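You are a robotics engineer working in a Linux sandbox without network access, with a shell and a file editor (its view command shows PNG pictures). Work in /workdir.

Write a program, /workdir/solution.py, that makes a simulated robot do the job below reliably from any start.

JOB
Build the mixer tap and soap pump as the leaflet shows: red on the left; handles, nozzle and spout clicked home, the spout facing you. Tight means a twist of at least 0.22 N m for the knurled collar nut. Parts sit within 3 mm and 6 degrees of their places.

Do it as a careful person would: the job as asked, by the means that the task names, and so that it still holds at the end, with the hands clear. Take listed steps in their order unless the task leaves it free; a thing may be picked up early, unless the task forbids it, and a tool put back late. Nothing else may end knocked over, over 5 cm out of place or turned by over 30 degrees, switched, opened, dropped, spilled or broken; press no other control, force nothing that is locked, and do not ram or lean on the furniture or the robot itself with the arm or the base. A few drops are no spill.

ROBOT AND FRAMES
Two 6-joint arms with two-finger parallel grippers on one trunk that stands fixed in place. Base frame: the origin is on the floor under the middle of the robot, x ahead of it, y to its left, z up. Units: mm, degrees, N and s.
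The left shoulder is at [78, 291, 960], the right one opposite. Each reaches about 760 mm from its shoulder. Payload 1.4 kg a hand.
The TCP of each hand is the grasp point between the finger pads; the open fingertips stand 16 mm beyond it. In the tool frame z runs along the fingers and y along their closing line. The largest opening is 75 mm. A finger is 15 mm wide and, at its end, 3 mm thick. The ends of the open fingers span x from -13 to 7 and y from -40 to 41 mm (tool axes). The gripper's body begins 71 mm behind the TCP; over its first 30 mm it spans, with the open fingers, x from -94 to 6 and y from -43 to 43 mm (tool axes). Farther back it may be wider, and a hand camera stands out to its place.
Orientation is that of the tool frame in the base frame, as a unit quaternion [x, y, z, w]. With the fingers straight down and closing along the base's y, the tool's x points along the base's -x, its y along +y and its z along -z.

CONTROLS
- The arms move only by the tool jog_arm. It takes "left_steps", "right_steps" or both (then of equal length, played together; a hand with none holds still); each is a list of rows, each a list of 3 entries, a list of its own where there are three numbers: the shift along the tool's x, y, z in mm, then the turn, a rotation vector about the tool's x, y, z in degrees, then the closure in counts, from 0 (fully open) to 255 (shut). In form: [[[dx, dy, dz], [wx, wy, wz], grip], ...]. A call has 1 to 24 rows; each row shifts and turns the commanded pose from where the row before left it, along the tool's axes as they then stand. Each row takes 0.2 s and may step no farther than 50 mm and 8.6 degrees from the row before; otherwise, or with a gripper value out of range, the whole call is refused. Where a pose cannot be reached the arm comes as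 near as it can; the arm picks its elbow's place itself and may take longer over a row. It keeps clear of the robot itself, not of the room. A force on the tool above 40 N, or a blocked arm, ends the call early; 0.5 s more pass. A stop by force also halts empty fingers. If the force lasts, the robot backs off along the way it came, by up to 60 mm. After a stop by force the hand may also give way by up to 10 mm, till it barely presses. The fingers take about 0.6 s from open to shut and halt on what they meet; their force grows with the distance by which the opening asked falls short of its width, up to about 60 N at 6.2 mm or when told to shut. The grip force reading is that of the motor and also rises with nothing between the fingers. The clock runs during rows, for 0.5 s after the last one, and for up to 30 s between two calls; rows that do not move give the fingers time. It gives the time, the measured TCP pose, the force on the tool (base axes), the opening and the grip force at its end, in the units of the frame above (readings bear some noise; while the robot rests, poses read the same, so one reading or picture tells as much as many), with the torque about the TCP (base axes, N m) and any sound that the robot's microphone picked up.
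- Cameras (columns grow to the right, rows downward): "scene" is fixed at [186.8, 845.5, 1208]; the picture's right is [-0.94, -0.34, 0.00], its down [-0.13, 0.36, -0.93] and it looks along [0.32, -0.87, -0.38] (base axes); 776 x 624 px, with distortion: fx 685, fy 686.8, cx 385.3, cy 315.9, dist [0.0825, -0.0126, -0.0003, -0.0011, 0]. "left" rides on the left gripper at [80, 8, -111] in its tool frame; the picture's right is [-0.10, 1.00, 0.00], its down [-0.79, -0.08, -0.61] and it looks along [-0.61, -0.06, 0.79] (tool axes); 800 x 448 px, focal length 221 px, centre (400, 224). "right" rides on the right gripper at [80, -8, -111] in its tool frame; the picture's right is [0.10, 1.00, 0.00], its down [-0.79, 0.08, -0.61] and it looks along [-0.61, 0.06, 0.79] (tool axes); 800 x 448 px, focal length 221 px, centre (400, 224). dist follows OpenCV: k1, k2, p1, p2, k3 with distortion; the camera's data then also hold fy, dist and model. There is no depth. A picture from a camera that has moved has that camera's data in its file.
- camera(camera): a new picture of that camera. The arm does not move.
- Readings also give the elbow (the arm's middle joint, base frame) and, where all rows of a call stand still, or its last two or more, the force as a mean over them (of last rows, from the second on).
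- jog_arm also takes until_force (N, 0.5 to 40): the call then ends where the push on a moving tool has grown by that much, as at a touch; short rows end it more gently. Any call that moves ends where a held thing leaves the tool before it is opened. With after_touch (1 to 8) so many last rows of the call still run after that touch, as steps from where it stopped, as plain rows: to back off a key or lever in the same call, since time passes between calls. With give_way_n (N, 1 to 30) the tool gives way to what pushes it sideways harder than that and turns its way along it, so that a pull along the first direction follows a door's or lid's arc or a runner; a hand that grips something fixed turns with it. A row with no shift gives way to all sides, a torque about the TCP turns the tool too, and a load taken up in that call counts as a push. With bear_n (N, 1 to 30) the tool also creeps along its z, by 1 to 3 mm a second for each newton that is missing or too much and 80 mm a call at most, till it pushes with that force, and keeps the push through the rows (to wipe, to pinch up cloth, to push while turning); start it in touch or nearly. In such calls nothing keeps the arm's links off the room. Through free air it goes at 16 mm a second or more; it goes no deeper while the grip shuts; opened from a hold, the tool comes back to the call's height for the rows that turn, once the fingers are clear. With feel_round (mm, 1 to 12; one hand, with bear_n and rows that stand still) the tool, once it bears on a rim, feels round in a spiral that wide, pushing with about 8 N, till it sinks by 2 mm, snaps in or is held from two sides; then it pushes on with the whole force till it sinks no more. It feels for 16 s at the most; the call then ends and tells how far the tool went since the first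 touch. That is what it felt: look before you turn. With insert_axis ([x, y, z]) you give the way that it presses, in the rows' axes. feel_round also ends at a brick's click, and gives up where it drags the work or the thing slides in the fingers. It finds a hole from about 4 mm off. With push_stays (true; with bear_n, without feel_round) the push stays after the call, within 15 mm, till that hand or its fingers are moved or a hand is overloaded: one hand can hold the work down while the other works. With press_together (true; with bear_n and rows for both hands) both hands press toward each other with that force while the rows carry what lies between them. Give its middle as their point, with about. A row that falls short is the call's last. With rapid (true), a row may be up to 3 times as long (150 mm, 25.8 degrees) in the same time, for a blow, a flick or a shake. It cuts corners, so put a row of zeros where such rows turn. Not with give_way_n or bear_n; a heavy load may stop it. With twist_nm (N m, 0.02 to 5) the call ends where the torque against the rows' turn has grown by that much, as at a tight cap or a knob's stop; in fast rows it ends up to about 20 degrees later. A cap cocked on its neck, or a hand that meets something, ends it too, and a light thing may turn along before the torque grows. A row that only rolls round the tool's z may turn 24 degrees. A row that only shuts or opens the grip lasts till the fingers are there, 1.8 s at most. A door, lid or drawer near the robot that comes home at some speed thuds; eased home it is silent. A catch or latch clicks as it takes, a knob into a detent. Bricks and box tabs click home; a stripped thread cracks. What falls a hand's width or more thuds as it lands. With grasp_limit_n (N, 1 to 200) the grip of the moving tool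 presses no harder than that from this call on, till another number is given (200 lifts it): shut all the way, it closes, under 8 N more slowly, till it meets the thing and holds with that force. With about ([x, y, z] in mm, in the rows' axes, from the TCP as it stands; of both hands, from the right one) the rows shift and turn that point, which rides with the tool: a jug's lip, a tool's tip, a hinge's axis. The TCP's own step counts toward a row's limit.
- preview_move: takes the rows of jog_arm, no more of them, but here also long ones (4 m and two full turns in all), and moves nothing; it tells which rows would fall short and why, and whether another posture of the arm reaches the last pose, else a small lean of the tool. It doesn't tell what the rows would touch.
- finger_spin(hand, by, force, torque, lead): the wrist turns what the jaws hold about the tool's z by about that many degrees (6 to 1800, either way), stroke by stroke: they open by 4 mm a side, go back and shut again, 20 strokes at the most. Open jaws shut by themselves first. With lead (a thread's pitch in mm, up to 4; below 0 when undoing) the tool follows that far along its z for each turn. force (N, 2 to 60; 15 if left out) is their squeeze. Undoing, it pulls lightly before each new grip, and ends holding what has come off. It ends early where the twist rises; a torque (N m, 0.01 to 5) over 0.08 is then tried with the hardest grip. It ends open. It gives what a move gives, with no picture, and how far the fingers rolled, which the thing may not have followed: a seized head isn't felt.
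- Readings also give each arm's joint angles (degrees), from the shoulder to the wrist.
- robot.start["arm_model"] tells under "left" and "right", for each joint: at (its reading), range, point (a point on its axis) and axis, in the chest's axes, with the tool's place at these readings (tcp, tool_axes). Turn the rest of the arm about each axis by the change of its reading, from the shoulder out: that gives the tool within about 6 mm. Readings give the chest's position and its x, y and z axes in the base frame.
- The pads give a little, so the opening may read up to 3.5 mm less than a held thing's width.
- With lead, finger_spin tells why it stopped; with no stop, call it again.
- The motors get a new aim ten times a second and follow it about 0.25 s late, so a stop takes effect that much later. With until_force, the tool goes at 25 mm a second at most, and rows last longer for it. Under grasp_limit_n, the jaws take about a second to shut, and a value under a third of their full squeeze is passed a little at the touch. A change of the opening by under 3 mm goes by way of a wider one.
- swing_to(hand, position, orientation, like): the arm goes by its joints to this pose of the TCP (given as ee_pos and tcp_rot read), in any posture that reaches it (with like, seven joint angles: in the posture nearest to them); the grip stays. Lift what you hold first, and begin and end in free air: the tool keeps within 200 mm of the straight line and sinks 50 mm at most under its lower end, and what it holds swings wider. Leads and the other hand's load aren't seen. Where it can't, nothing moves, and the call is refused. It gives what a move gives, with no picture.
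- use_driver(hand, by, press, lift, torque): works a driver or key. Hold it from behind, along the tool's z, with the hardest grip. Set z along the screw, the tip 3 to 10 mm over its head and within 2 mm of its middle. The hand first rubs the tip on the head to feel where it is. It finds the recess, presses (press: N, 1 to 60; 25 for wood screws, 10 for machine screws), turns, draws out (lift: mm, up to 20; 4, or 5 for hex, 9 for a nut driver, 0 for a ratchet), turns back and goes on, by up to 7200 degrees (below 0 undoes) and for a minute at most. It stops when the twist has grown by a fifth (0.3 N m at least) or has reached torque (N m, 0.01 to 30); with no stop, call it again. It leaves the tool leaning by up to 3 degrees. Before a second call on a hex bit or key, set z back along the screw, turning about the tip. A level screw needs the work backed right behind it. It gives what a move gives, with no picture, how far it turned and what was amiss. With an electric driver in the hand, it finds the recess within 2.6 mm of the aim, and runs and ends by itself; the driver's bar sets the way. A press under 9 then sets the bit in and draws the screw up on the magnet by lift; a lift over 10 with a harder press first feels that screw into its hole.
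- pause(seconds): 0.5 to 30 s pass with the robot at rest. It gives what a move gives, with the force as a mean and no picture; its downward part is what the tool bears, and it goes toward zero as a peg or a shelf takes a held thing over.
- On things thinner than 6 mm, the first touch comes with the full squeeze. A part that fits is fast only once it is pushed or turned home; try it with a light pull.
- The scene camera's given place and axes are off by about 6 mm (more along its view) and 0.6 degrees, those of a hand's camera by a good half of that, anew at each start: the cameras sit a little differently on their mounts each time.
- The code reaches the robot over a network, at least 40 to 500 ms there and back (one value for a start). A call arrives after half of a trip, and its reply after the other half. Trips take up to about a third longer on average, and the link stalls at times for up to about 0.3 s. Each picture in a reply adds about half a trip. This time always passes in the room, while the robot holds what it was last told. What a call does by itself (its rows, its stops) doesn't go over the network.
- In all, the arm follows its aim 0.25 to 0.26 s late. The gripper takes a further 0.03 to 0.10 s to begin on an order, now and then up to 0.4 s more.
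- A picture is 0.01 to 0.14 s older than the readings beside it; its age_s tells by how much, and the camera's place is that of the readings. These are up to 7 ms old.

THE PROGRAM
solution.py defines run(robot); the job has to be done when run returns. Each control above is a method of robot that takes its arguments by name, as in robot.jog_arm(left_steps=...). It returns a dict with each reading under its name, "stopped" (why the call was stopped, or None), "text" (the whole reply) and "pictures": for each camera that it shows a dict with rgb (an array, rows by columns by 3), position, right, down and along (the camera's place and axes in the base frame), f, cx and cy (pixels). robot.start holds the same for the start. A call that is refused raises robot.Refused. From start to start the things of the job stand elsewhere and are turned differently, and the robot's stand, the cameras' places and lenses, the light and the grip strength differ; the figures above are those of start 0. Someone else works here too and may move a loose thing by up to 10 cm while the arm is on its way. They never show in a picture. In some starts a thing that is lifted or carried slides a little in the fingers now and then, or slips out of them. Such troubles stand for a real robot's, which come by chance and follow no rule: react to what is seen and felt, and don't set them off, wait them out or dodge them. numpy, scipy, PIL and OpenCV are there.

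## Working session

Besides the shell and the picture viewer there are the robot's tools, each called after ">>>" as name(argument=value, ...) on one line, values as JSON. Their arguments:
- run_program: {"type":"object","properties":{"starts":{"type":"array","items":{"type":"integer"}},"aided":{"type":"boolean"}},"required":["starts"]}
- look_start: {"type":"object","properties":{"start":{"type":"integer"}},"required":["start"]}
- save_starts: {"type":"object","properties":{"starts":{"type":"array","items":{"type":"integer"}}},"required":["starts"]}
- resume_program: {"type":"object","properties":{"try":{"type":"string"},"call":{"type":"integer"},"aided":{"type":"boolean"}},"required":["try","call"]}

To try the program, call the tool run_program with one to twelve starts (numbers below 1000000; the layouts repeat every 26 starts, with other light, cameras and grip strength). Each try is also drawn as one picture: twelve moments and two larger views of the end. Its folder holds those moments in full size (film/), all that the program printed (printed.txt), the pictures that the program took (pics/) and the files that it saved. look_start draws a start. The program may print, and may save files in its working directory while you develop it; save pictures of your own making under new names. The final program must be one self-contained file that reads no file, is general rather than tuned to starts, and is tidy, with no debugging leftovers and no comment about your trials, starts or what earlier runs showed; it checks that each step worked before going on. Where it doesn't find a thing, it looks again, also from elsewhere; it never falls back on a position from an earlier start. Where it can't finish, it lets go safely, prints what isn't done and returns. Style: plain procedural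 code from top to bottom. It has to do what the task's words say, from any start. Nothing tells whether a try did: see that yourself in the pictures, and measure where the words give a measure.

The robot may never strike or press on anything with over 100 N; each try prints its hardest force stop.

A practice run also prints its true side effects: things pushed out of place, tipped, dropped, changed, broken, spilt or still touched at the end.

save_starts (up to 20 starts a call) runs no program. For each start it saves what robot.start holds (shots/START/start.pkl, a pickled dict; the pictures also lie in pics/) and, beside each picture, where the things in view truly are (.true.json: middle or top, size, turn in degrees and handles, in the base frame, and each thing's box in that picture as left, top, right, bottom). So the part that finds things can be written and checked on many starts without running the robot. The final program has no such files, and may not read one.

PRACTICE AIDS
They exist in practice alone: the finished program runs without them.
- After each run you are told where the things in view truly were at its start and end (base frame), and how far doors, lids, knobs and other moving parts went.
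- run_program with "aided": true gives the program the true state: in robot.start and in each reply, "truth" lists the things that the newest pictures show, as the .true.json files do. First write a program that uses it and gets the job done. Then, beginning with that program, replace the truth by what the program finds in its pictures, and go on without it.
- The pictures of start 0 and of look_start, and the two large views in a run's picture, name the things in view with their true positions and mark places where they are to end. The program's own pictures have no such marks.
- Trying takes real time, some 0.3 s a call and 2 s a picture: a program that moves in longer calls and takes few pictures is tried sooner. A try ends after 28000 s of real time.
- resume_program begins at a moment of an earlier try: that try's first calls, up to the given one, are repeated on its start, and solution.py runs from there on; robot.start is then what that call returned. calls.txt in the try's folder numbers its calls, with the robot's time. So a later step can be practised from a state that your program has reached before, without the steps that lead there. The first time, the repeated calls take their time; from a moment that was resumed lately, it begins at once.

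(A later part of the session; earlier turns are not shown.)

```bash
cd /workdir/dev; ls src; cat src/i_handle.py
```

```text
a_geometry.py
b_shapes.py
b_tparts.py
c_vision.py
d_motion.py
dbg.py
e_calibrate.py
f_plan.py
g_find.py
h_grips.py
i_handle.py


# ---------------------------------------------------------------- picking and putting down

def crossing(sights, expected):
    """The point nearest to some lines of sight, each given by two points, and to the expected one, above all in height."""
    normal = np.diag([0.01, 0.01, 0.17])
    right = normal @ expected
    for weight, (eye, point) in zip(range(1, 9), sights):
        across = weight * (np.eye(3) - np.outer(unit(point - eye), unit(point - eye)))
        normal, right = normal + across, right + across @ point
    return np.linalg.solve(normal, right)


def way_off(T, part, at):
    """The way by which a tool at T comes to and leaves a part at a pose: above, or behind if the part towers over it."""
    return -1.25 * T[:3, 2] if np.vstack(clouds_at(part, at))[:, 2].max() > T[2, 3] + 70 else Z


def overlook(hand, T, width, way):
    """A pose over a grip from which the hand's camera looks steeply down on the part."""
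    room, mount, ahead, options = obstacles(hand), STATE[hand]['mount'], unit(np.cross(T[:3, 1], Z)), []
    points = apply(T, PAD) + grid([-14, 14], [-14, 14], [-20, 0])
    for up, by, lean in grid([125, 100, 75, 50], np.arange(-60, 51, 10), [0, 10, 20, 30]):
        over = shifted(T, Z * up + ahead * by + (way - Z * way[2]) * 30) @ pose(axes=turn(Y * lean * np.sign(-T[2, 0])))
        sight = unit(points.mean(0) - (over @ mount)[:3, 3])
        inside = np.min(MIDDLE - np.abs(project(over @ mount, points) - MIDDLE))
        options.append((np.degrees(np.arcsin(-sight[2])) - up / 5 - lean / 2 + 2 * min(inside - 30, 0), over))
    for _, over in sorted(options, key=lambda option: -option[0]):
        if reachable(hand, over) and clearance(hand, [over], width, room) > (12 if way is Z else 25):
            return over
    return shifted(T, way * 45)


def approach(hand, part, grip, width):
    """Brings the fingers just over a pose in the part's frame, finding the part anew on the way."""
    go_home(OTHER[hand])
    sights, point, way = [], apply(grip, PAD), way_off(part['pose'] @ grip, part, part['pose'])
    expected = apply(part['pose'], point)
    travel(hand, overlook(hand, part['pose'] @ grip, width, way), width)
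    for close in (False, True):
        if close:
            travel(hand, shifted(part['pose'] @ grip, way * 50))
            settle(hand, shifted(part['pose'] @ grip, way * 28))
        view = look(hand)
        T = locate(view, part, 4 if sights or part['in_hole'] else 11)
        if T is not None:
            sights.append((view['camera'][:3, 3], apply(T, point)))
            part['pose'] = shifted(T, crossing(sights, expected) - apply(T, point))


def reach_for(hand, part, grip):
    part.update(hold=part['holds'][grip[0]], grip=grip)
    approach(hand, part, grips_of(part)[0][grip], wide(part['hold']))


def holding(hand, part):
    return abs(opening(hand) + 1.5 - part['hold']['width']) < 3


def grasp(hand, part):
    """Goes down on the part and shuts the fingers on it, a little higher if they met a wider section."""
    grip, width = grips_of(part)[0][part['grip']], part['hold']['width']
    for up in (0, 4):
        goal = shifted(part['pose'] @ grip, Z * up)
        for least in (0, 2):
            if np.linalg.norm(gap(goal, tool(hand))[3:]) > least:
                move(hand, goal @ inv(tool(hand)) @ commanded(hand), mm=12, still=2)
            if np.linalg.norm(push_of(hand)) > 6:
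                break
        for force in (7, 25, 200):
            jog(hand, [], grip=255, still=2, grasp_limit_n=force)
        if holding(hand, part):
            part['held'] = inv(tool(hand)) @ shifted(part['pose'], Z * up)
            part['held'][1, 3] -= apply(part['held'], apply(grip, PAD))[1]
            forget(part, middle_of(part))
            STATE[hand]['load'] = part
            return
        wider = opening(hand) > width
        jog(hand, [], grip=closure(wide(part['hold'])), still=3)
        if not wider:
            break
    move(hand, shifted(commanded(hand), way_off(tool(hand), part, part['pose']) * 40), mm=12)
    forget(part, middle_of(part))
    raise Unfinished(f"the fingers missed the {part['kind']}")


def lift_out(hand, part):
    """Lifts the gripped part free, first moving it sideways if something overhangs it."""
    T, room, load, width = tool(hand), things(), load_points(hand), opening(hand)

    def spare(shift, heights):
        return clearance(hand, [shifted(T, shift + Z * up) for up in heights], width, room, load)

    shift, heights = np.zeros(3), np.arange(5, 96, 10)
    if not part['in_hole'] and spare(shift, heights) < 4:
        shifts = grid(*[np.arange(-24, 25, 4)] * 2, [0])
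        shift = max(shifts, key=lambda s: min(spare(s, heights), 6) + min(spare(s / 2, [5]), 0) - np.linalg.norm(s) / 20)
        move(hand, shifted(commanded(hand), Z * 4), shifted(commanded(hand), shift + Z * 4), mm=5, still=1)
    up = next((up for up in range(part['lift'], 110, 8) if spare(shift, [up]) > 9), 110)
    for limit in range(22, 35, 2):
        rest = T[2, 3] + up - tool(hand)[2, 3]
        if rest > 5 and holding(hand, part):
            move(hand, shifted(commanded(hand), Z * rest), mm=12, until_force=limit)
    check_held(hand, part)
    if STATE['reply']['stopped']:
        raise Unfinished(f"the {part['kind']} is stuck")


def check_held(hand, part):
    if not holding(hand, part):
        raise Unfinished(f"the {part['kind']} slipped out of the fingers")


def carry(hand, part, T):
    travel(hand, T @ inv(part['held']))
    check_held(hand, part)


def push_of(hand):
    return np.array(STATE['reply'].get(hand + '_mean force', STATE['reply'][hand + '_force']))


def lower(hand, depth, limit, step=6):
    """Lowers the tool step by step by a depth, or until it pushes too hard or a click sounds. Gives what is left."""
    floor, sounds = tool(hand)[2, 3] - depth, len(STATE['sounds'])
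    for count in range(18):
        left = tool(hand)[2, 3] - floor
        if left < 0.8 or len(STATE['sounds']) > sounds:
            break
        touching = count < 2 or push_of(hand)[2] > 3
        move(hand, shifted(commanded(hand), -Z * min(min(step, 3.5) if touching else step, left + 0.3)), mm=2, still=2)
        if push_of(hand)[2] > limit or STATE['reply']['stopped']:
            break
    return tool(hand)[2, 3] - floor


def release(hand, rise=30):
    """Takes the push off, opens the fingers and draws back."""
    if push_of(hand)[2] > 3:
        move(hand, shifted(commanded(hand), Z * push_of(hand)[2] / 3), still=1)
    part, STATE[hand]['load'] = STATE[hand]['load'], None
    way = way_off(tool(hand), part, tool(hand) @ part['held']) if part else Z
    jog(hand, [], grip=closure(opening(hand) + 14), still=3)
    move(hand, shifted(commanded(hand), way * rise), mm=12, still=2)


def set_down(hand, part, place):
    """Puts the part on the table. It has to be found again unless it was stood upright."""
    carry(hand, part, shifted(place, Z * 25))
    move(hand, shifted(place, Z * 5) @ inv(part['held']), mm=10, still=2)
    check_held(hand, part)
    lower(hand, 14, 3)
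    T = tool(hand) @ part['held']
    part.update(pose=pose(np.r_[T[:2, 3], TABLE], turn(Z * heading_of(T[:3, 0]))), in_hole=False)
    release(hand, 30 if place[2, 2] > 0.999 else 50)
    STATE['hint'] = apply(T, part['middle'])
    if place[2, 2] > 0.999:
        STATE['loose'].append(part)


def arc(T, point, start, end):
    return [swung(T, point, angle) for angle in np.linspace(start, end, int(abs(end - start) / 8.2) + 2)[1:]]


def clicked():
    return STATE['sounds'][-1:] == ['snap']


def push_home(hand, depth, clicks):
    """Lowers the held part by a depth, and pushes on if it has yet to click. Gives what is left of the depth."""
    left = lower(hand, depth, 8)
    return lower(hand, left + 6, 20, 2.5) - 6 if clicks and left < 7.5 and not clicked() else left


def swivel(hand, part, by):
    """Eases the gripped part up out of its catch, turns it by an angle, clicks it home again and lets go."""
    before, axis, free = tool(hand), (tool(hand) @ part['held'])[:3, 3], False
    for _ in range(10):
        move(hand, shifted(commanded(hand), Z * 3.5), still=2)
        free = tool(hand)[2, 3] - before[2, 3] > (9 if clicked() else 5) and push_of(hand)[2] > -6
        if free or push_of(hand)[2] < -25:
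            break
    for _ in range(2 if free else 0):
        rest = wrap(by + heading_of(before[:3, 1]) - heading_of(tool(hand)[:3, 1]))
        jog(hand, arc(commanded(hand), axis, 0, rest), still=2)
    turned_by = heading_of(tool(hand)[:3, 1]) - heading_of(before[:3, 1])
    part['pose'] = swung(part['pose'], part['pose'][:3, 3], turned_by)
    push_home(hand, tool(hand)[2, 3] - before[2, 3], True)
    release(hand)
    if not free:
        raise Unfinished(f"the {part['kind']} is fast in its seat")


def push_for(hand, part):
    """The cost, hand and poses of the best way for shut fingertips to get behind a part and push it to more room."""
    room, middle, points = things(part), middle_of(part), thinned(np.vstack(clouds_at(part, part['pose'])))
    cells, solid = cells_of(MAT, 10).reshape(-1, 3), joined(room, placed(TABLE_TOP, pose(-Z * 3)))
    taken = cells[hidden(cells + Z, Z * 1e5, room) | (cells[:, 0] < -240)]

    def crowding(shifts):
        return np.log(np.sum(1 / (np.sum((middle + shifts[:, None] - taken)[..., :2] ** 2, 2) + 400), 1))

    def poses_of(heading, swing, radius, height, off, tilt, roll):
        level, ahead = np.r_[middle[:2], TABLE] + np.outer(height, Z), spin(Z, heading) @ X
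        start, halfway, behind = [level - radius[:, None] * (spin(Z, heading + swing * by) @ X) for by in (1, 0.5, 0)]
        end = level + 20 * ahead
        tips = np.array([start + Z * 15, start, halfway, behind, (behind + end) / 2, end, end - 3 * ahead + Z * 15])
        return pose(tips, aim(outward(hand, middle) + off, tilt) @ spin(X, roll)) @ pose((-3, 0, -15))

    def cost(choice):
        heading, swing, radius, height, _, tilt, roll = choice
        poses, shifts = poses_of(*choice), spin(Z, heading) @ X * 35
        spare = np.min([distances(points + shifts[:, None], room).min(1) + 3]
                       + [np.where(reachable(hand, T, 28), clearances(hand, T, 0, solid), -50) for T in poses], 0)
        return (60 * crowding(shifts) + (radius + height) / 5 + (np.abs(swing) / 2 + np.abs(tilt - 30) + np.abs(roll)) / 15
                - np.minimum(spare, 6) - np.minimum(spare, 0) - 2 * np.minimum(clearances(hand, poses[1], 0, body_of(part)), 3.5))

    out = ANY[crowding(spin(Z, ANY) @ X * 35).argmin()]
    limits = [(out - 80, out + 80), (-75, 75), (14, 55), (5, points[:, 2].max() - TABLE - 6), (-80, 80), (15, 55), (-30, 30)]
    best = differential_evolution(cost, limits, maxiter=60, popsize=12, tol=0, polish=False, vectorized=True,
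                                  updating='deferred', seed=STATE['chance'])
    say('   push', hand, round(best.fun, 1), best.x.round(), clearances(hand, poses_of(*best.x[:, None])[:, 0], 0, room).round(), clearances(hand, poses_of(*best.x[:, None])[1], 0, body_of(part)).round())  #D
    return best.fun, hand, poses_of(*best.x[:, None])[:, 0]


def push_out(part):
    """Pushes a part that cannot be gripped where it lies a little way toward the open."""
    hands = [hand for hand, side in SIDE.items() if side * middle_of(part)[1] > -40]
    _, hand, poses = min([push_for(hand, part) for hand in hands], key=lambda option: option[0])
    if not reachable(hand, poses, 28).all() or clearance(hand, poses, 0, things(part)) < -5:
        forget(part, middle_of(part))
        raise Unfinished(f"the {part['kind']} cannot be reached where it lies")
    before = middle_of(part)
    approach(hand, part, inv(part['pose']) @ poses[1], 0)
    poses = shifted(poses, middle_of(part) - before)
    move(hand, shifted(poses[1], Z * 20) @ inv(tool(hand)) @ commanded(hand), mm=5, still=2)
    lower(hand, tool(hand)[2, 3] - poses[1, 2, 3], 4)
    mark('touch'); look(hand); tell()  #D
    poses = shifted(poses, commanded(hand)[:3, 3] - poses[1, :3, 3])
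    move(hand, *poses[2:6], mm=4, still=1, until_force=22)
    look(hand); tell()  #D
    move(hand, shifted(tool(hand), 2 * (poses[6] - poses[5])[:3, 3]), mm=8, still=1)
    forget(part, poses[5, :3, 3])


def let_go(hand):
    """After a mishap, empties a hand: what it still holds is put on the table."""
    part = STATE[hand]['load']
    if part is None:
        return
    jog(hand, [], still=3)
    STATE['hint'] = tool(hand)[:3, 3]
    if holding(hand, part):
        go_home(OTHER[hand])
        lift_out(hand, dict(part, lift=10, in_hole=True))
        starts = {h: np.full(grips_of(part)[1].shape, -np.inf) for h in SIDE}
        starts[hand][part['grip']] = 0
        step = relay(dict(part, in_hole=False, rests=part['rests'] + [(np.eye(3), 0)]), starts)
        if step:
            return set_down(hand, part, step[2])
    release(hand)


# ---------------------------------------------------------------- fitting a part

def views_of_seat(hand, cover):
    """Pictures by a hand and by the one that watches it, with the cameras' poses corrected by the tap."""
    own, side, T = look(hand), look(OTHER[hand]), tool(hand)
    near = np.sign(apply(inv(T), side['camera'][:3, 3])[1])
    clouds = [apply(T, cloud) for cloud in [BODY] + finger_clouds(near, opening(hand))]
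    side = masked(side, side['mask'] | silhouette(side['camera'], *clouds))
    for view in (own, side):
        sight_tap(view, cover)
    return [masked(own, silhouette(STATE[hand]['mount'], BODY)), side]


def fit_held(views, part, T, reach):
    """The pose that best fits the views for a part in the fingers of a tool at T, turned by up to reach."""
    frame, cover = pose(apply(T, PAD), turn(Z * (heading_of(T[:3, 1]) - 90))), assembly()
    span, options = np.arange(-7, 7.1), []
    sixes = grid([0], span * min(2, 110 / part['hold']['height']), [0], span, [0], span)
    slides, odds = motions_in(frame, sixes), -0.003 * np.linalg.norm(sixes, axis=1)
    if part['kind'] == 'spout':
        spigot = apply_each(slides @ T @ part['held'], grid([-5, 5], [-5, 5], [15, 25, 33, 41]))
        odds += 0.3 * sum(brassiness(chroma(pixel(view['rgb'], project(view['camera'], spigot)))) for view in views)
        slides, odds = slides[odds > odds.max() - 0.2], odds[odds > odds.max() - 0.2]
    for yaw in np.arange(-reach, reach + 1, 3):
        guess = T @ part['held'] @ pose(axes=turn(Z * yaw))
        start = slides[np.argmax(odds + sum(sweep(view, body_of(part, guess), slides, 1, 1.5, cover) for view in views))] @ guess
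        found = refine(views, part['shape'], start, frame, [1, 6, 0.01, 5, 1, 5], (3, 2.5, 2, 2), cover, 1.0, guess)[0]
        options.append((np.dot([1, 0.6], [match(view, body_of(part, found), cover) for view in views]) - 0.002 * abs(yaw), found))
    found = max(options, key=lambda option: option[0])[1]
    return refine(views, part['shape'], found, frame, [1, 2, 1.5, 2, 1, 2], (2, 2), cover, 1.0)[0] if reach else found


def measure_held(hand, part, count):
    """Finds how the part sits in the fingers, with less trust in small changes the more pictures came before."""
    views = views_of_seat(hand, body_of(part, tool(hand) @ part['held']))
    T = views[0]['camera'] @ inv(STATE[hand]['mount'])
    guess, reach = T @ part['held'], {10: 0, 90: 12, 360: 21}[part['period']]
    found = fit_held(views, part, T, min(reach, 9) if count > 1 else reach)
    change, trust = gap(guess, found), 1 / min(count + 1, 3)
    cover, frame = assembly(), pose(apply(T, PAD), turn(Z * (heading_of(T[:3, 1]) - 90)))  #D
    say('   held', gap(frame, found @ inv(guess) @ frame), np.round([match(view, body_of(part, found), cover) for view in views], 2), 'at', found[:3, 3], found[:2, 2] * 57.3)  #D
    STATE.setdefault('fits', []).append(dict(kind=part['kind'], pose=found, views=[(v['call'], v['camera']) for v in views]))  #D
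    found = guess @ nudge(change * (trust if np.abs(change).max() < 2.5 else 1))
    part['held'] = inv(T) @ found
    return found


def line_up(hand, part, goal):
    """Steers the held part to a goal by what both cameras see. Gives its pose."""
    settle(hand, shifted(goal, Z * 7) @ inv(part['held']))
    for count in range(9):
        check_held(hand, part)
        now = measure_held(hand, part, count)
        goal = swung(goal, goal[:3, 3], gap(goal, now)[2] * (part['kind'] == 'spout'))
        miss = gap(goal, now)
        say('   miss', miss)  #D
        off = np.max(np.abs([np.hypot(*miss[3:5]) / 0.42, np.hypot(*miss[:2]), miss[5] / 3, miss[2] / 1.5 * (part['period'] > 10)]))
        if off < (0, 1.1, 1.25, 1.4, 1.5, 1.6, 1.75, 2.5, 5)[count]:
            return now
        T = now @ nudge((1 if count < 2 else 0.7) * gap(now, goal)) @ inv(now) @ commanded(hand)
        if np.abs(miss).max() > 30 or not reachable(hand, T, 22):
            break
        settle(hand, T)
    raise Unfinished(f"the {part['kind']} sits askew in the fingers")


def insert(hand, part, place, step):
    """Lines the held part up over its seat and puts it in, clicking it home if it clicks. Gives its pose there."""
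    goal = pose(np.r_[place[:2, 3], step['mouth'] + 4], place[:3, :3])
    carry(hand, part, shifted(goal, Z * 17))
    watch(OTHER[hand], goal[:3, 3] + Z * 10, np.array([cloud.mean(0) for cloud in clouds_at(part, goal)]))
    for count, offset in enumerate([Z * 0, Z * 0, X * 0.8, -X * 0.8, Y * 0.8, -Y * 0.8]):
        now = line_up(hand, part, shifted(goal, offset))
        top, STATE['sounds'] = commanded(hand), []
        left = push_home(hand, now[2, 3] - place[2, 3], step['clicks'])
        say('   BASE', round(place[2, 3] + left, 1), STATE['sounds'])  #D
        check_held(hand, part)
        if clicked() if step['clicks'] else left < min(2.6 + count / 2, 4):
            release(hand)
            return swung(place, place[:3, 3], gap(place, now)[2])
        move(hand, top, mm=6, still=1)
    raise Unfinished(f"the {part['kind']} did not go in")


def seen_at(hand, part, T):
    """How far above a pose in the tap both cameras see the part, and how clearly."""
    views, rises = views_of_seat(hand, body_of(part, T)), np.arange(-2, 13)
    scores = [np.mean([match(view, body_of(part, shifted(T, Z * rise)), assembly()) for view in views]) for rise in rises]
    say('   seen', part['kind'], rises[np.argmax(scores)], np.round(scores, 2))  #D
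    return rises[np.argmax(scores)], max(scores)


def twist(hand, axis):
    """The torque on the tool about the upright through a point."""
    return STATE['reply'][hand + '_moment'][2] + np.cross(tool(hand)[:3, 3] - axis, push_of(hand))[2] / 1000


def stroke_for(seat):
    """The hand, its pose on a nut at the start of the longest stroke that it can make, and that stroke's angle."""
    room, options = things(), []
    for hand in SIDE:
        for tilt in (30, 38, 45):
            poses = pose(seat + Z * (5 + tilt / 7), aim(outward(hand, seat) + np.arange(60, -61, -5), tilt)) @ pose(-PAD)
            good = reachable(hand, poses, 34) & reachable(hand, shifted(poses, Z * 50)) & (clearances(hand, poses, 55, room) > 3)
            runs = ndimage.label(good)[0]
            run = np.flatnonzero(runs == 1 + np.bincount(runs, minlength=2)[1:].argmax())
            if len(run) > 8:
                options.append((5 * len(run) - tilt + SIDE[hand] * seat[1] / 10, hand, poses[run[0]], 5 * len(run) - 5))
    if not options:
        raise Unfinished('no hand can turn the nut')
    return max(options, key=lambda option: option[0])[1:]


def grip_nut(hand, T, seat, angle, force):
    """Swings the open fingers round a nut to an angle from a pose and shuts them. Gives how much higher they found it."""
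    now = wrap(heading_of(commanded(hand)[:3, 1]) - heading_of(T[:3, 1]))
    way, up = [commanded(hand)] + arc(T, seat, now, angle), 0
    for _ in range(4):
        jog(hand, way, grip=closure(55))
        for limit in sorted({25, force}):
            jog(hand, [], grip=255, still=2, grasp_limit_n=limit)
        if abs(opening(hand) - 41) < 3:
            return up
        up += 2.5 if opening(hand) > 41 else -2.5
        say('   REGRIP', up)  #D
        way = [commanded(hand)] * 3 + [swung(shifted(T, Z * up), seat, angle)] * 3
    jog(hand, [], grip=closure(55), still=3)
    move(hand, shifted(commanded(hand), Z * 45), mm=12, still=2)
    raise Unfinished('the nut is not on its thread')


def tighten(seat):
    """Screws a nut that sits on its thread down to its seat, stroke by stroke, and pulls it tight."""
    hand, start, stroke = stroke_for(seat)
    say('   stroke', hand, round(heading_of(start[:3, 1]) - 90), stroke, start[2, 2].round(2))  #D
    go_home(OTHER[hand])
    over, up = swung(shifted(start, Z * 6), seat, -5), 0
    travel(hand, shifted(over, Z * 45), 58)
    move(hand, over, mm=12, still=1)
    for so_far in range(0, 2900, stroke):
        T = shifted(start, Z * max(0, 6 - so_far / 240))
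        up += grip_nut(hand, shifted(T, Z * up), seat, 0, 25)
        if jog(hand, arc(shifted(T, Z * up), seat, 0, -stroke), twist_nm=0.12)['stopped'] or so_far > 1600:
            up += grip_nut(hand, shifted(T, Z * up), seat, min(0, 30 - stroke / 2), 200)
            peak = 0
            for _ in range(min(stroke, 60) // 3):
                jog(hand, [swung(commanded(hand), seat, -3)], still=1)
                peak = max(peak, twist(hand, seat))
                if peak > 0.5:
                    break
            say('   TWIST', so_far, round(peak, 2))  #D
            if peak > 0.4:
                jog(hand, [swung(commanded(hand), seat, 2)], still=1)
                return release(hand, 45)
    release(hand, 45)
    raise Unfinished('the nut did not get tight')
```

```bash
cd /workdir/dev; cat src/g_find.py; cat main.py; cat build.py; cat mk.sh
```

```text
# ---------------------------------------------------------------- finding the parts

# What parts may lie on: two corners, the height, and how much brightness counts beside colour to tell them from it.
MAT, DECK = ((-270, -555), (260, 430), TABLE, 0.0), ((-58, -213), (58, 123), 0.0, 0.3)


def cells_of(surface, step):
    (x0, y0), (x1, y1), level, _ = surface
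    xs, ys = np.arange(x0, x1 + 1, step), np.arange(y0, y1 + 1, step)
    return grid(xs, ys, [level]).reshape(len(xs), len(ys), 3)


def chroma(rgb):
    """How much redder and bluer than green pixels are, and how bright, as logarithms."""
    red, green, blue = np.moveaxis(np.log(rgb + np.float32(10)), -1, 0)
    return np.stack([red - green, blue - green, green], -1)


def brassiness(colours):
    return np.mean(colours[..., 0] - colours[..., 1] > 0.75, -1)


def screened(view, surface, clouds):
    """The view with the clouds masked and with its signs: 1 where something lies on the surface, -1 where it is bare."""
    above = [cloud for cloud in clouds if cloud[:, 2].max() > surface[2] + 1]
    colours = chroma(view['rgb']) * np.float32([1, 1, surface[3]])
    view = masked(view, view['mask'] | stencil(view['camera'], above + view['other_arm'], 2))
    cells = cells_of(surface, 5)
    uv = project(view['camera'], cells)
    shown = ~pixel(view['mask'], uv)
    core = shown & np.all(np.abs(cells - cells.mean((0, 1))) <= np.ptp(cells, axis=(0, 1)) * 0.38, 2)
    view['signs'] = np.zeros(SIZE[::-1], np.float16)
    if core.sum() > 30:
        odd = np.linalg.norm(colours - np.median(pixel(colours, uv[core]), 0), axis=2) / 0.27
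        bare = ndimage.binary_opening(shown & (pixel(odd, uv) < 0.4), np.ones((3, 3)))
        if bare.any():
            view['signs'][:] = np.clip(4 * odd - 2, -1, 1) * (stencil(view['camera'], [cells[bare]]) & ~view['mask'])
    return view


def nearness(view, points):
    """How much a view tells about each point: 1 at best, 0 where it is hidden or far."""
    far = np.linalg.norm(points - view['camera'][:3, 3], axis=-1)
    return np.minimum(1, (250 / far) ** 2) * (far < 480) * ~pixel(view['mask'], project(view['camera'], points))


def spots_on(surface, views):
    """The patches of a surface over which screened views show something, each as its cells with a margin."""
    cells = cells_of(surface, 3)
    taken = np.zeros(cells.shape[:2], bool)
    for height in (6, 13, 21):
        points, total, weight = cells + Z * height, 0, 0.1
        for view in views:
            signs, share = pixel(view['signs'], project(view['camera'], points)), nearness(view, points)
            total, weight = total + share * signs, weight + share * (signs != 0)
        taken |= total > 0.4 * weight
    labels, count = ndimage.label(ndimage.binary_dilation(ndimage.binary_opening(taken, np.ones((3, 3))), iterations=2))
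    return [cells[labels == label] for label in range(1, count + 1)]


def filling(view, part, T, shifts):
    """For each shift of the part: how well its silhouette is filled in a screened view, with bare ground round it."""
    inside = stencil(view['camera'], clouds_at(part, T))
    rim = (cv2.dilate(inside.astype(np.uint8), np.ones((9, 9))) > cv2.dilate(inside.astype(np.uint8), np.ones((3, 3))))
    middle = apply(T, part['middle'])
    offsets, score = project(view['camera'], middle + shifts) - project(view['camera'], middle), 0
    for region, sign in ((inside, 0.5), (rim, -0.5)):
        uv = cv2.findNonZero(region.astype(np.uint8))
        if uv is not None:
            uv = uv[np.arange(120) * 7919 % len(uv), 0]
            score = score + sign * pixel(view['signs'], uv + offsets[:, None]).mean(1, dtype=float)
    return score


def colours_of(view, part, T):
    """The chroma of the pixels that show the part."""
    return chroma(view['rgb'][stencil(view['camera'], clouds_at(part, T)) & ~view['mask']])


def note_tint(view, part):
    """Keeps the clearest sign so far of the part's colour mark: above 0 for red, below 0 for blue."""
    colours = colours_of(view, part, part['pose'])
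    if len(colours) > 150:
        red, blue = (colours[:, :2] - STATE[view['hand']]['cast']).T
        tint = np.mean((red > 0.3) & (red + blue > 0.25)) - 3 * np.mean((blue > 0.15) & (blue - red > 0.35))
        part['tint'] = max(part['tint'], tint, key=abs)


def note_cast(views):
    """Learns a camera's colour cast from the grey deck."""
    cells = grid([-45, 45], np.arange(-140, 121, 10), [0])
    greys = []
    for view in views:
        uv = project(view['camera'], cells)
        greys += list(chroma(pixel(view['rgb'], uv))[~pixel(view['mask'], uv) & ~hidden(cells, view['camera'][:3, 3], TAP)])
    STATE[views[0]['hand']]['cast'] = np.median(greys, 0)[:2]


def likeness(view, part, T):
    """How much a screened view looks like the part at this pose: by outline, silhouette, underside and metal."""
    score = match(view, body_of(part, T)) + 0.5 * np.sum(filling(view, part, T, np.zeros((1, 3))))
    if T[2, 2] < -0.99:
        score += 0.3 * (match(view, placed(shape(rims=part['shape']['rims'][:1]), T)) - 0.35)
    colours = colours_of(view, part, T)
    if len(colours) and part['kind'] not in ('rack', 'spout'):
        brass = brassiness(colours)
        score -= max(0, 0.6 - 2 * brass) if part['brass'] else brass
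    return score


def best_views(views, points, count=3):
    """The views that tell most about some points, and their shares."""
    shares = np.array([nearness(view, points).mean() for view in views])
    best = [i for i in np.argsort(-shares)[:count] if shares[i] > 0.05]
    return [views[i] for i in best], shares[best] / (shares[best].sum() + 0.08)


def identify(views, cells, kind, tumbled):
    """For each rest of a kind of part, the score and the part that best explain a spot in screened views."""
    middle, part = cells.mean(0), new_part(kind, None)
    views, shares = best_views(views, cells + Z * 12)
    key = (kind, tumbled, len(cells) // 30, *np.round(middle / 4), *[id(view['rgb']) for view in views])
    if key in STATE['identified']:
        return STATE['identified'][key]
    found = STATE['identified'][key] = []
    for axes in [axes for axes, _ in part['rests'] if views and (tumbled or axes[2, 2] > 0.999)]:
        starts = []
        for yaw in yaws_of(part, axes, 6 if kind in ('rack', 'spout') else 15):
            T = resting(part, turn(Z * yaw) @ axes, middle)
            scores = shares @ [sweep(view, body_of(part, T), pose(cells - middle), 1.3, 4.0)
                               + 0.5 * filling(view, part, T, cells - middle) for view in views]
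            starts.append((scores.max(), shifted(T, cells[scores.argmax()] - middle)))
        T = max(starts, key=lambda start: start[0])[1]
        T = refine(views, part['shape'], T, pose(apply(T, part['middle'])),
                   [0.01, 0.01, 8 if len(starts) > 1 else 0.01, 4, 4, 0.01], (3, 2.5, 2), spacing=1.5)[0]
        found.append((shares @ [likeness(view, part, T) for view in views], new_part(kind, T)))
    return found


def in_hole(views, kind, poses):
    """The score and the part that best fit the views among poses in a hole of the rack or of the tap."""
    part, cover = new_part(kind, poses[0]), joined(assembly(), *map(body_of, loose('rack')))
    top = np.vstack(clouds_at(part, poses[0]))[:, 2].max()
    views, shares = best_views(views, poses[0][:3, 3] * [1, 1, 0] + np.outer([(top + poses[0][2, 3]) / 2, top], Z), 5)
    shifts, options = pose(grid(*[np.arange(-3, 3.1, 1.5)] * 2, [0])), []
    for T in poses:
        shown = shares * [len(edge_samples(view, body_of(part, T), cover, 3.0)[0]) for view in views]
        scores = np.array([sweep(view, body_of(part, T), shifts, 0.7, 3.0, cover).max() for view in views])
        options.append((shown @ (scores - 0.15), 1.5 * shown @ scores / (shown.sum() + 2), T))
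    _, score, T = max(options, key=lambda option: option[0])
    return score, dict(part, pose=T, in_hole=True)


def loose(kind):
    return [part for part in STATE['loose'] if part['kind'] == kind]


def lacking(kind):
    """How many parts of a kind are neither built in nor known to lie somewhere."""
    return KINDS[kind]['count'] - sum(part['kind'] == kind for part in STATE['loose'] + STATE['built'])


def forget(part, near):
    STATE['loose'] = [other for other in STATE['loose'] if other is not part]
    STATE['hint'] = near


def hunches(views, kinds, tumbled, seat):
    """What the views show where no known thing is: scores and parts, the best first."""
    room, found = things(), []
    rivals = [kind for kind, k in KINDS.items() if loose('rack') and kind not in kinds + ['rack'] and not k['berth']
              and (loose(kind) or lacking(kind))]
    least, most = (1500, 4000) if kinds == ['rack'] else (300, 2500) if kinds == ['spout'] else (0, 900)
    for surface in (MAT, DECK) if tumbled else (MAT,):
        clear = [screened(view, surface, clouds_of(room)) for view in views]
        for cells in spots_on(surface, clear):
            if least < len(cells) < most:
                wanted = sum([identify(clear, cells, kind, tumbled) for kind in kinds], [])
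                if any(score > 0.33 for score, _ in wanted):
                    others = sum([identify(clear, cells, kind, False) for kind in rivals], [])
                    score, part = max(wanted + others, key=lambda hunch: hunch[0])
                    if distances(np.vstack(clouds_at(part, part['pose'])), room).min() > -6:
                        found.append((score, part))
                        say('   hunch', len(cells), middle_of(found[-1][1]), *['%s/%.0f %.2f' % (p['kind'], np.degrees(np.arccos(np.clip(p['pose'][2, 2], -1, 1))), s) for s, p in sorted(wanted + others, key=lambda f: -f[0])[:3]])  #D
    for kind in kinds:
        for rack in loose('rack') if KINDS[kind]['berth'] else ():
            yaws = yaws_of(KINDS[kind], np.eye(3), 4)
            found.append(in_hole(views, kind, rack['pose'] @ pose(KINDS[kind]['berth'], spin(Z, yaws) @ KINDS[kind]['lean'])))
            say('   berth', kind, round(found[-1][0], 2), heading_of(found[-1][1]['pose'][:3, 0]))  #D
        if seat is not None:
            found.append(in_hole(views, kind, seat))
            say('   seat', kind, round(found[-1][0], 2), found[-1][1]['pose'][2, 3])  #D
    return sorted([hunch for hunch in found if hunch[0] > 0.33], key=lambda hunch: -hunch[0])


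def look_at(point, views=()):
    """A picture of a point by the hand that gets the best sight of it, from another side than the views; or None."""
    room, options = things(), []
    earlier = np.array([-Z] + [unit(view['camera'][:3, 3] - point) for view in views if nearness(view, point) > 0.4])
    around = point + np.vstack([grid([-14, 14], [-14, 14], [0]), Z * 8])
    for hand, side in SIDE.items():
        for off, tilt, far in grid([-85, -55, -28, 0, 28, 55, 85], [0, 15, 30, 45], [180, 220, 270, 340]):
            heading = outward(hand, point) + off
            axes, sight = aim(heading, tilt), aim(heading, tilt + 14)[:, 2]
            T = pose(point - far * sight - axes @ STATE[hand]['mount'][:3, 3], axes)
            novelty = min(np.degrees(np.arccos(min(1, np.max(earlier @ -sight)))), 30)
            if T[2, 3] > TABLE + 75 and reachable(hand, T, 36):
                options.append((novelty / 3 - far / 20 - tilt / 8 - abs(off) / 25 + side * point[1] / 80, hand, T))
    best = (-np.inf, None, None)
    for score, hand, T in sorted(options, key=lambda option: -option[0]):
        if score > best[0] and clearance(hand, [T], 75, joined(room, STATE['unknown'])) > 28:
            score -= 14 * np.mean(hidden(around, (T @ STATE[hand]['mount'])[:3, 3], room))
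            best = max(best, (score, hand, T), key=lambda option: option[0])
    _, hand, T = best
    if hand is None:
        return None
    go_home(OTHER[hand])
    travel(hand, T, 75)
    return look(hand)


def unseen_place(views, tried):
    """The place on the table or the deck round which most is left to be seen, near the last hint; or None."""
    cells = np.vstack([cells_of(surface, 30)[1:].reshape(-1, 3) for surface in (MAT, DECK)]) + Z * 12
    cells, room = cells[(cells[:, 0] < 215) & (cells[:, 1] < 400)], things()
    cells = cells[~hidden(cells, Z * 1e5, room)]
    seen = sum(nearness(view, cells) * ~hidden(cells, view['camera'][:3, 3], room) for view in views)
    seen = seen + sum(np.linalg.norm(cells - point, axis=1) < 40 for point in tried)
    cells = cells[np.broadcast_to(seen, len(cells)) < 0.6]
    worth = 1 / (1 + np.sum((cells - STATE['hint'])[:, :2] ** 2, 1) / 100 ** 2)
    return cells[np.argmax(worth ** 0.5 * ((np.linalg.norm(cells[:, None] - cells, axis=2) < 100) @ worth))] if len(cells) else None


def room_for(kind, poses):
    """The room that a part may take up at any of these poses, however it is turned about the upright."""
    points = np.vstack(KINDS[kind]['clouds'])
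    radius = np.hypot(points[:, 0], points[:, 1]).max()
    return rod([poses[0][:3, 3], poses[-1][:3, 3] + Z * points[:, 2].max()], [radius, radius])


def unknown_room(kinds, seat):
    """Where tall things that have not been found yet may stand."""
    if lacking('rack'):
        return box((-200, -600, TABLE), (200, 400, 160))
    berths = [room_for(kind, [loose('rack')[0]['pose'] @ pose(k['berth'])]) for kind, k in KINDS.items()
              if k['berth'] and lacking(kind)]
    return joined(*berths, *[room_for(kind, seat) for kind in kinds if seat is not None])


def remember(part, views):
    STATE['loose'].append(part)
    for view in best_views(views, middle_of(part)[None])[0] if part['count'] > 1 else ():
        note_tint(view, part)
    say('FOUND', part['kind'], part['pose'][:3, 3], 'tilt %.0f yaw %.0f tint %.2f' % (np.degrees(np.arccos(np.clip(part['pose'][2, 2], -1, 1))), heading_of(part['pose'][:3, 0]), part['tint']))  #D


def search(kinds, views=(), tumbled=True, seat=None):
    """Looks round until no part of these kinds is lacking or everything has been seen. Gives the views.

    A hunch is looked at closely, up to twice, unless it is plain. A faint one is taken when nothing better turns up.
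    """
    views, tried, STATE['identified'] = list(views), [], {}
    for _ in range(40):
        kinds = [kind for kind in kinds if lacking(kind)]
        target, faint, known, STATE['unknown'] = None, [], len(STATE['loose']), unknown_room(kinds, seat)
        for score, part in hunches(views, kinds, tumbled, seat) if views and kinds else ():
            middle = middle_of(part)
            looks = min(2, sum(np.linalg.norm((point - middle)[:2]) < 45 for point in tried))
            plain = (0.6, 0.5, 0.45) if part['in_hole'] else (9, 0.7, 0.48) if tumbled else (0.62, 0.55, 0.48)
            score += 0.1 * (looks == 2 and np.linalg.norm((middle - STATE['hint'])[:2]) < 60)
            twins = [other for other in loose(part['kind']) if np.linalg.norm(middle_of(other) - middle) < 130]
            if not lacking(part['kind']):
                if part['kind'] not in kinds and score > 0.7 and len(twins) == 1:
                    twins[0]['pose'] = part['pose']
            elif score > plain[looks]:
                remember(part, views)
            elif part['kind'] in kinds and looks == 2:
                faint.append(part)
            elif part['kind'] in kinds and target is None:
                target = middle
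        if len(STATE['loose']) > known:
            continue
        target = unseen_place(views, tried) if target is None and kinds else target
        if target is not None:
            say('LOOK', kinds, target)  #D
            tried.append(target)
            views += filter(None, [look_at(target, views)])
        elif faint:
            remember(faint[0], views)
        else:
            break
    return views


def locate(view, part, span):
    """The pose of a loose part near where it is thought to be; None if it is hidden. Forgets a part that is not there."""
    T, steps, frame = part['pose'], np.arange(-span, span + 0.1), pose(middle_of(part))
    cover = joined(*map(body_of, loose('rack')), assembly(), FURNITURE)
    shown, whole = [len(edge_samples(view, body_of(part), screen, 2.0)[0]) for screen in (cover, shape())]
    if shown < max(30, 0.3 * whole) and not part['in_hole'] or shown < 30:
        return None
    yaws = np.arange(-12, 13, 3) if len(yaws_of(part, T, 15)) > 1 and not part['in_hole'] else [0]
    sixes = grid([0], [0], yaws, steps, steps, [0])
    scores = sweep(view, body_of(part), motions_in(frame, sixes), 1.0, 1.5, cover) - 0.002 * np.linalg.norm(sixes, axis=1)
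    start = motions_in(frame, sixes[[scores.argmax()]])[0] @ T
    spread = [0.002, 0.002, 20 if len(yaws) > 1 else 0.002, 20, 20, 0.02]
    T = refine([view], part['shape'], start, frame, spread, (3, 2.5, 2, 2), cover, 1.0, expected=T)[0]
    score = match(view, body_of(part, T), cover)
    say('   locate', part['kind'], gap(frame, T @ inv(part['pose']) @ frame)[2:5], round(score, 2))  #D
    if score < 0.22 and (shown < 0.6 * whole and not part['in_hole'] or part['built']):
        return None
    if score < (0.22 if span > 4 else 0.16):
        forget(part, frame[:3, 3])
        raise Unfinished(f"the {part['kind']} was not where it had been")
    if part['count'] > 1:
        sighted = dict(part, pose=T)
        note_tint(view, sighted)
        part['tint'] = sighted['tint']
    return T


# ---------------------------------------------------------------- the job

def step_of(name, y, seat, mouth, yaw=0, clicks=False):
    """A step of the leaflet: the part, its seat, and the height at which it first meets the tap."""
    return dict(name=name, kind=name.split()[-1], seat=pose((0, y, seat), turn(Z * yaw)), mouth=mouth, clicks=clicks,
                colour={'red': 1, 'blue': -1}.get(name.split()[0], 0))


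STEPS = [step_of('soap pump flange', -170, -22.6, 0), step_of('spout bush', 0, 36.2, 62.2),
         step_of('red cartridge', 75, 36, 61.4), step_of('blue cartridge', -75, 36, 61.4),
         step_of('left collar nut', 75, 57, 87), step_of('right collar nut', -75, 57, 87),
         step_of('trim ring', 0, 62.2, 71.2), step_of('left shroud', 75, 50, 87), step_of('right shroud', -75, 50, 87),
         step_of('soap pump', -170, -30.6, 21.4), step_of('soap nozzle', -170, 37.5, 48.4, 180, True),
         step_of('red handle', 75, 76, 87, 0, True), step_of('blue handle', -75, 76, 87, 0, True),
         step_of('spout', 0, 30, 75.3, 180, True)]
NUT_DOWN = 52


def preferred(step):
    """Of the loose parts of the step's kind, the one of its colour, or else the one on its side."""
    return max(loose(step['kind']), key=lambda part: step['colour'] * part['tint'] if step['colour']
               else step['seat'][1, 3] * part['pose'][1, 3])


def choose(step, brought):
    """The part for a step, searched for if need be: also in its seat, if it has been brought there."""
    rises = np.arange(0, step['mouth'] - step['seat'][2, 3] + 2, 2.0)
    yaws = yaws_of(KINDS[step['kind']], np.eye(3), 15)
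    sixes = grid([0], [0], yaws, [0], [0], rises)
    seat = step['seat'] @ nudge(sixes) if brought else None
    views = search([step['kind']], seat=seat)
    if lacking(step['kind']):
        STATE['loose'] = [part for part in STATE['loose'] if part['in_hole'] or part['kind'] == 'rack']
        search([step['kind']], search(list(KINDS), views, tumbled=False)[len(views):], seat=seat)
    if lacking(step['kind']):
        raise Unfinished(f"a {step['kind']} was not found")
    parts = loose(step['kind'])
    if step['colour'] and len(parts) > 1 and abs(parts[0]['tint'] - parts[1]['tint']) < 0.1:
        for part in parts:
            view = look_at(middle_of(part))
            if view:
                locate(view, part, 11)
    return preferred(step)


def hemmed_in(part):
    """Whether a part lies in the gap between the deck and the leaflet's stand."""
    return middle_of(part)[0] > 40 and -235 < middle_of(part)[1] < 135


def fit(step, seated=True):
    """Brings a part to its seat, or only out of the gap, by way of the table if need be. Starts over after a mishap."""
    mishaps, brought = [], False
    for _ in range(24):
        try:
            part = choose(step, brought)
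            if not seated and not hemmed_in(part):
                return part
            next_move = plan(part, step['seat'], step['mouth'] - step['seat'][2, 3] + 25, 3 * len(mishaps), seated)
            if next_move is None:
                say('DRAG', step['name'], part['pose'][:3, 3])  #D
                push_out(part)
                continue
            hand, grip, place, final = next_move
            say('PLAN', step['name'], hand, final, part['pose'][:3, 3], '->', place[:3, 3], 'hold', grip[0], 'tilt', TILTS[grip[1]], 'headings', [round(heading_of((T @ grips_of(part)[0][grip])[:3, 1]) - 90) for T in (part['pose'], place)], 'lean %.0f' % np.degrees(np.arccos(np.clip(place[2, 2], -1, 1))))  #D
            reach_for(hand, part, grip)
            if step['colour'] and preferred(step) is not part:
                continue
            grasp(hand, part)
            lift_out(hand, part)
            if not final:
                set_down(hand, part, place)
                continue
            brought = True
            place = insert(hand, part, place, step)
            rise, score = seen_at(hand, part, place)
            if score < 0.12 or rise > 5 and not step['clicks']:
                STATE['hint'] = step['seat'][:3, 3]
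                raise Unfinished(f"the {step['name']} is not in its seat")
            return dict(part, pose=place)
        except Unfinished as mishap:
            say('MISHAP', mishap, STATE.get('calls'))  #D
            mishaps.append(mishap)
            STATE['shaken'] = list(STATE['built'])
            if len(mishaps) > 7 or 'not found' in str(mishap):
                raise
            empty_hands()
    raise Unfinished(f"the {step['name']} could not be brought to its seat")


def straighten(part):
    """Looks at a part that swivels, and turns it in its seat until it points at the robot and has clicked home."""
    seat = pose(part['pose'][:3, 3], turn(Z * 180))
    for count in range(9):
        views, middle = [], np.vstack(clouds_at(part, part['pose'])).mean(0)
        STATE['unknown'] = shape()
        for _ in range(2):
            views += filter(None, [look_at(middle, views)])
        with_part, STATE['built'] = STATE['built'], [other for other in STATE['built'] if other is not part]
        try:
            for view in views:
                sight_tap(view, body_of(part))
            score, seen = in_hole(views, part['kind'], seat @ pose(axes=spin(Z, np.arange(0, 360, 1.5))))
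            say('STRAIGHTEN', len(views), round(score, 2), gap(seen['pose'], seat)[2], 'thought', gap(part['pose'], seat)[2])  #D
            mark('straighten%d' % count)  #D
            if score < 0.3:
                continue
            part.update(pose=seen['pose'], in_hole=True, built=True)
            off = gap(part['pose'], seat)[2]
            if abs(off) < 3.2 + count / 5 and clicked():
                return
            STATE['loose'].append(part)
            starts = {hand: ease(hand, part, part['pose'], 25) + 2 * STATE['chance'].random() for hand in SIDE}
            for by in np.clip(off, -1, 1) * min(abs(off), STATE['chance'].uniform(85, 100)) * np.array([1, 0.7, 0.4]):
                place = swung(part['pose'], seat[:3, 3], by)
                value, hand, grip, _ = best_grip(part, starts, {h: ease(h, part, place, 25) for h in SIDE}, place)
                if value > -np.inf:
                    say('PLAN swivel', hand, round(by), 'hold', grip[0], 'tilt', TILTS[grip[1]], 'headings', [round(heading_of((T @ grips_of(part)[0][grip])[:3, 1]) - 90) for T in (part['pose'], place)])  #D
                    reach_for(hand, part, grip)
                    grasp(hand, part)
                    swivel(hand, part, by)
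                    break
        finally:
            forget(part, middle)
            STATE['built'] = with_part
    raise Unfinished(f"the {part['kind']} does not point the right way")


def empty_hands():
    """Frees both hands, also where a part slips or the way is barred while it is being put down."""
    for hand in SIDE:
        for _ in range(3):
            try:
                let_go(hand)
            except Unfinished:
                continue
        if STATE[hand]['load']:
            release(hand)


def persist(action, *arguments):
    """Does something, and starts it over, twice at the most, if it goes wrong."""
    for _ in range(2):
        try:
            return action(*arguments)
        except Unfinished as mishap:
            say('MISHAP', mishap, STATE.get('calls'))  #D
            empty_hands()
    return action(*arguments)


def get_bearings():
    """Learns the errors of both arms and finds the rack and the parts."""
    if RESUME: return resume(STATE['robot'], RESUME)  #D
    views = []
    for hand in SIDE:
        move(hand, home(hand))
    STATE['tag'] = 'cal'  #D
    for hand in SIDE:
        views.append(calibrate(hand))
        note_cast(views[-1])
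    STATE['tag'] = 'survey'  #D
    views = search(['rack'], views[0][1:] + views[1][1:], tumbled=False)
    if lacking('rack'):
        raise Unfinished('the rack was not found')
    search(list(KINDS), views, tumbled=False)


def clear_gap():
    """Gets a handle out of the gap while the tap is bare and leaves more room for it."""
    STATE['tag'] = 'gap'; say('STEP gap')  #D
    for step in STEPS:
        if STATE['built'] or ONLY: return  #D
        if step['kind'] == 'handle':
            try:
                fit(step, seated=False)
            except Unfinished:
                empty_hands()


def run(robot):
    set_up(robot)
    to_do = list(STEPS)
    try:
        get_bearings()
        mark('bearings'); to_do = to_do[len(STATE['built']) if RESUME else 0:]  #D
        if ONLY: to_do = [s for s in to_do if s['kind'] in ONLY]  #D
        clear_gap()
        while to_do:
            say('STEP', to_do[0]['name']); STATE['tag'] = to_do[0]['name']  #D
            part = fit(to_do[0])
            if part['kind'] == 'nut':
                part['pose'] = pose(np.r_[part['pose'][:2, 3], NUT_DOWN])
                persist(tighten, part['pose'][:3, 3])
            STATE['built'].append(part)
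            if part['kind'] == 'spout':
                mark('spout_in')  #D
                persist(straighten, part)
            mark(to_do[0]['name'].replace(' ', '_'))  #D
            to_do.pop(0)
        for part in STATE['shaken']:
            if part['kind'] == 'nozzle':
                persist(straighten, part)
        print('The mixer tap and the soap pump are built.')
    except Exception as problem:
        import traceback; say('FAILED', problem, '' if isinstance(problem, Unfinished) else traceback.format_exc())  #D
        print(f'Stopped: {problem}. Not done:', ', '.join(step['name'] for step in to_do))
        empty_hands()
    finally:  #D
        dump()  #D
    for hand in SIDE:
        try:
            go_home(hand)
        except Unfinished:
            move(hand, shifted(commanded(hand), Z * 60))
import sys,glob,re
# build.py [main.py] [final]
args=sys.argv[1:]; final='final' in args; args=[a for a in args if a!='final']
files=sorted(glob.glob('/workdir/dev/src/[a-y]_*.py'))
lib=''.join(open(f).read() for f in files)
dbg=open('/workdir/dev/src/dbg.py').read()
open('/workdir/dev/lib.py','w').write(lib+dbg)
if args:
    src=lib+('' if final else dbg)+''.join(open(a).read() for a in args)
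    if final: src=''.join(l for l in src.splitlines(True) if not l.rstrip().endswith('#D'))
    compile(src,'solution.py','exec'); open('/workdir/solution.py','w').write(src)
cd /workdir/dev; python3 build.py main.py && cp /workdir/solution.py solution.py
```

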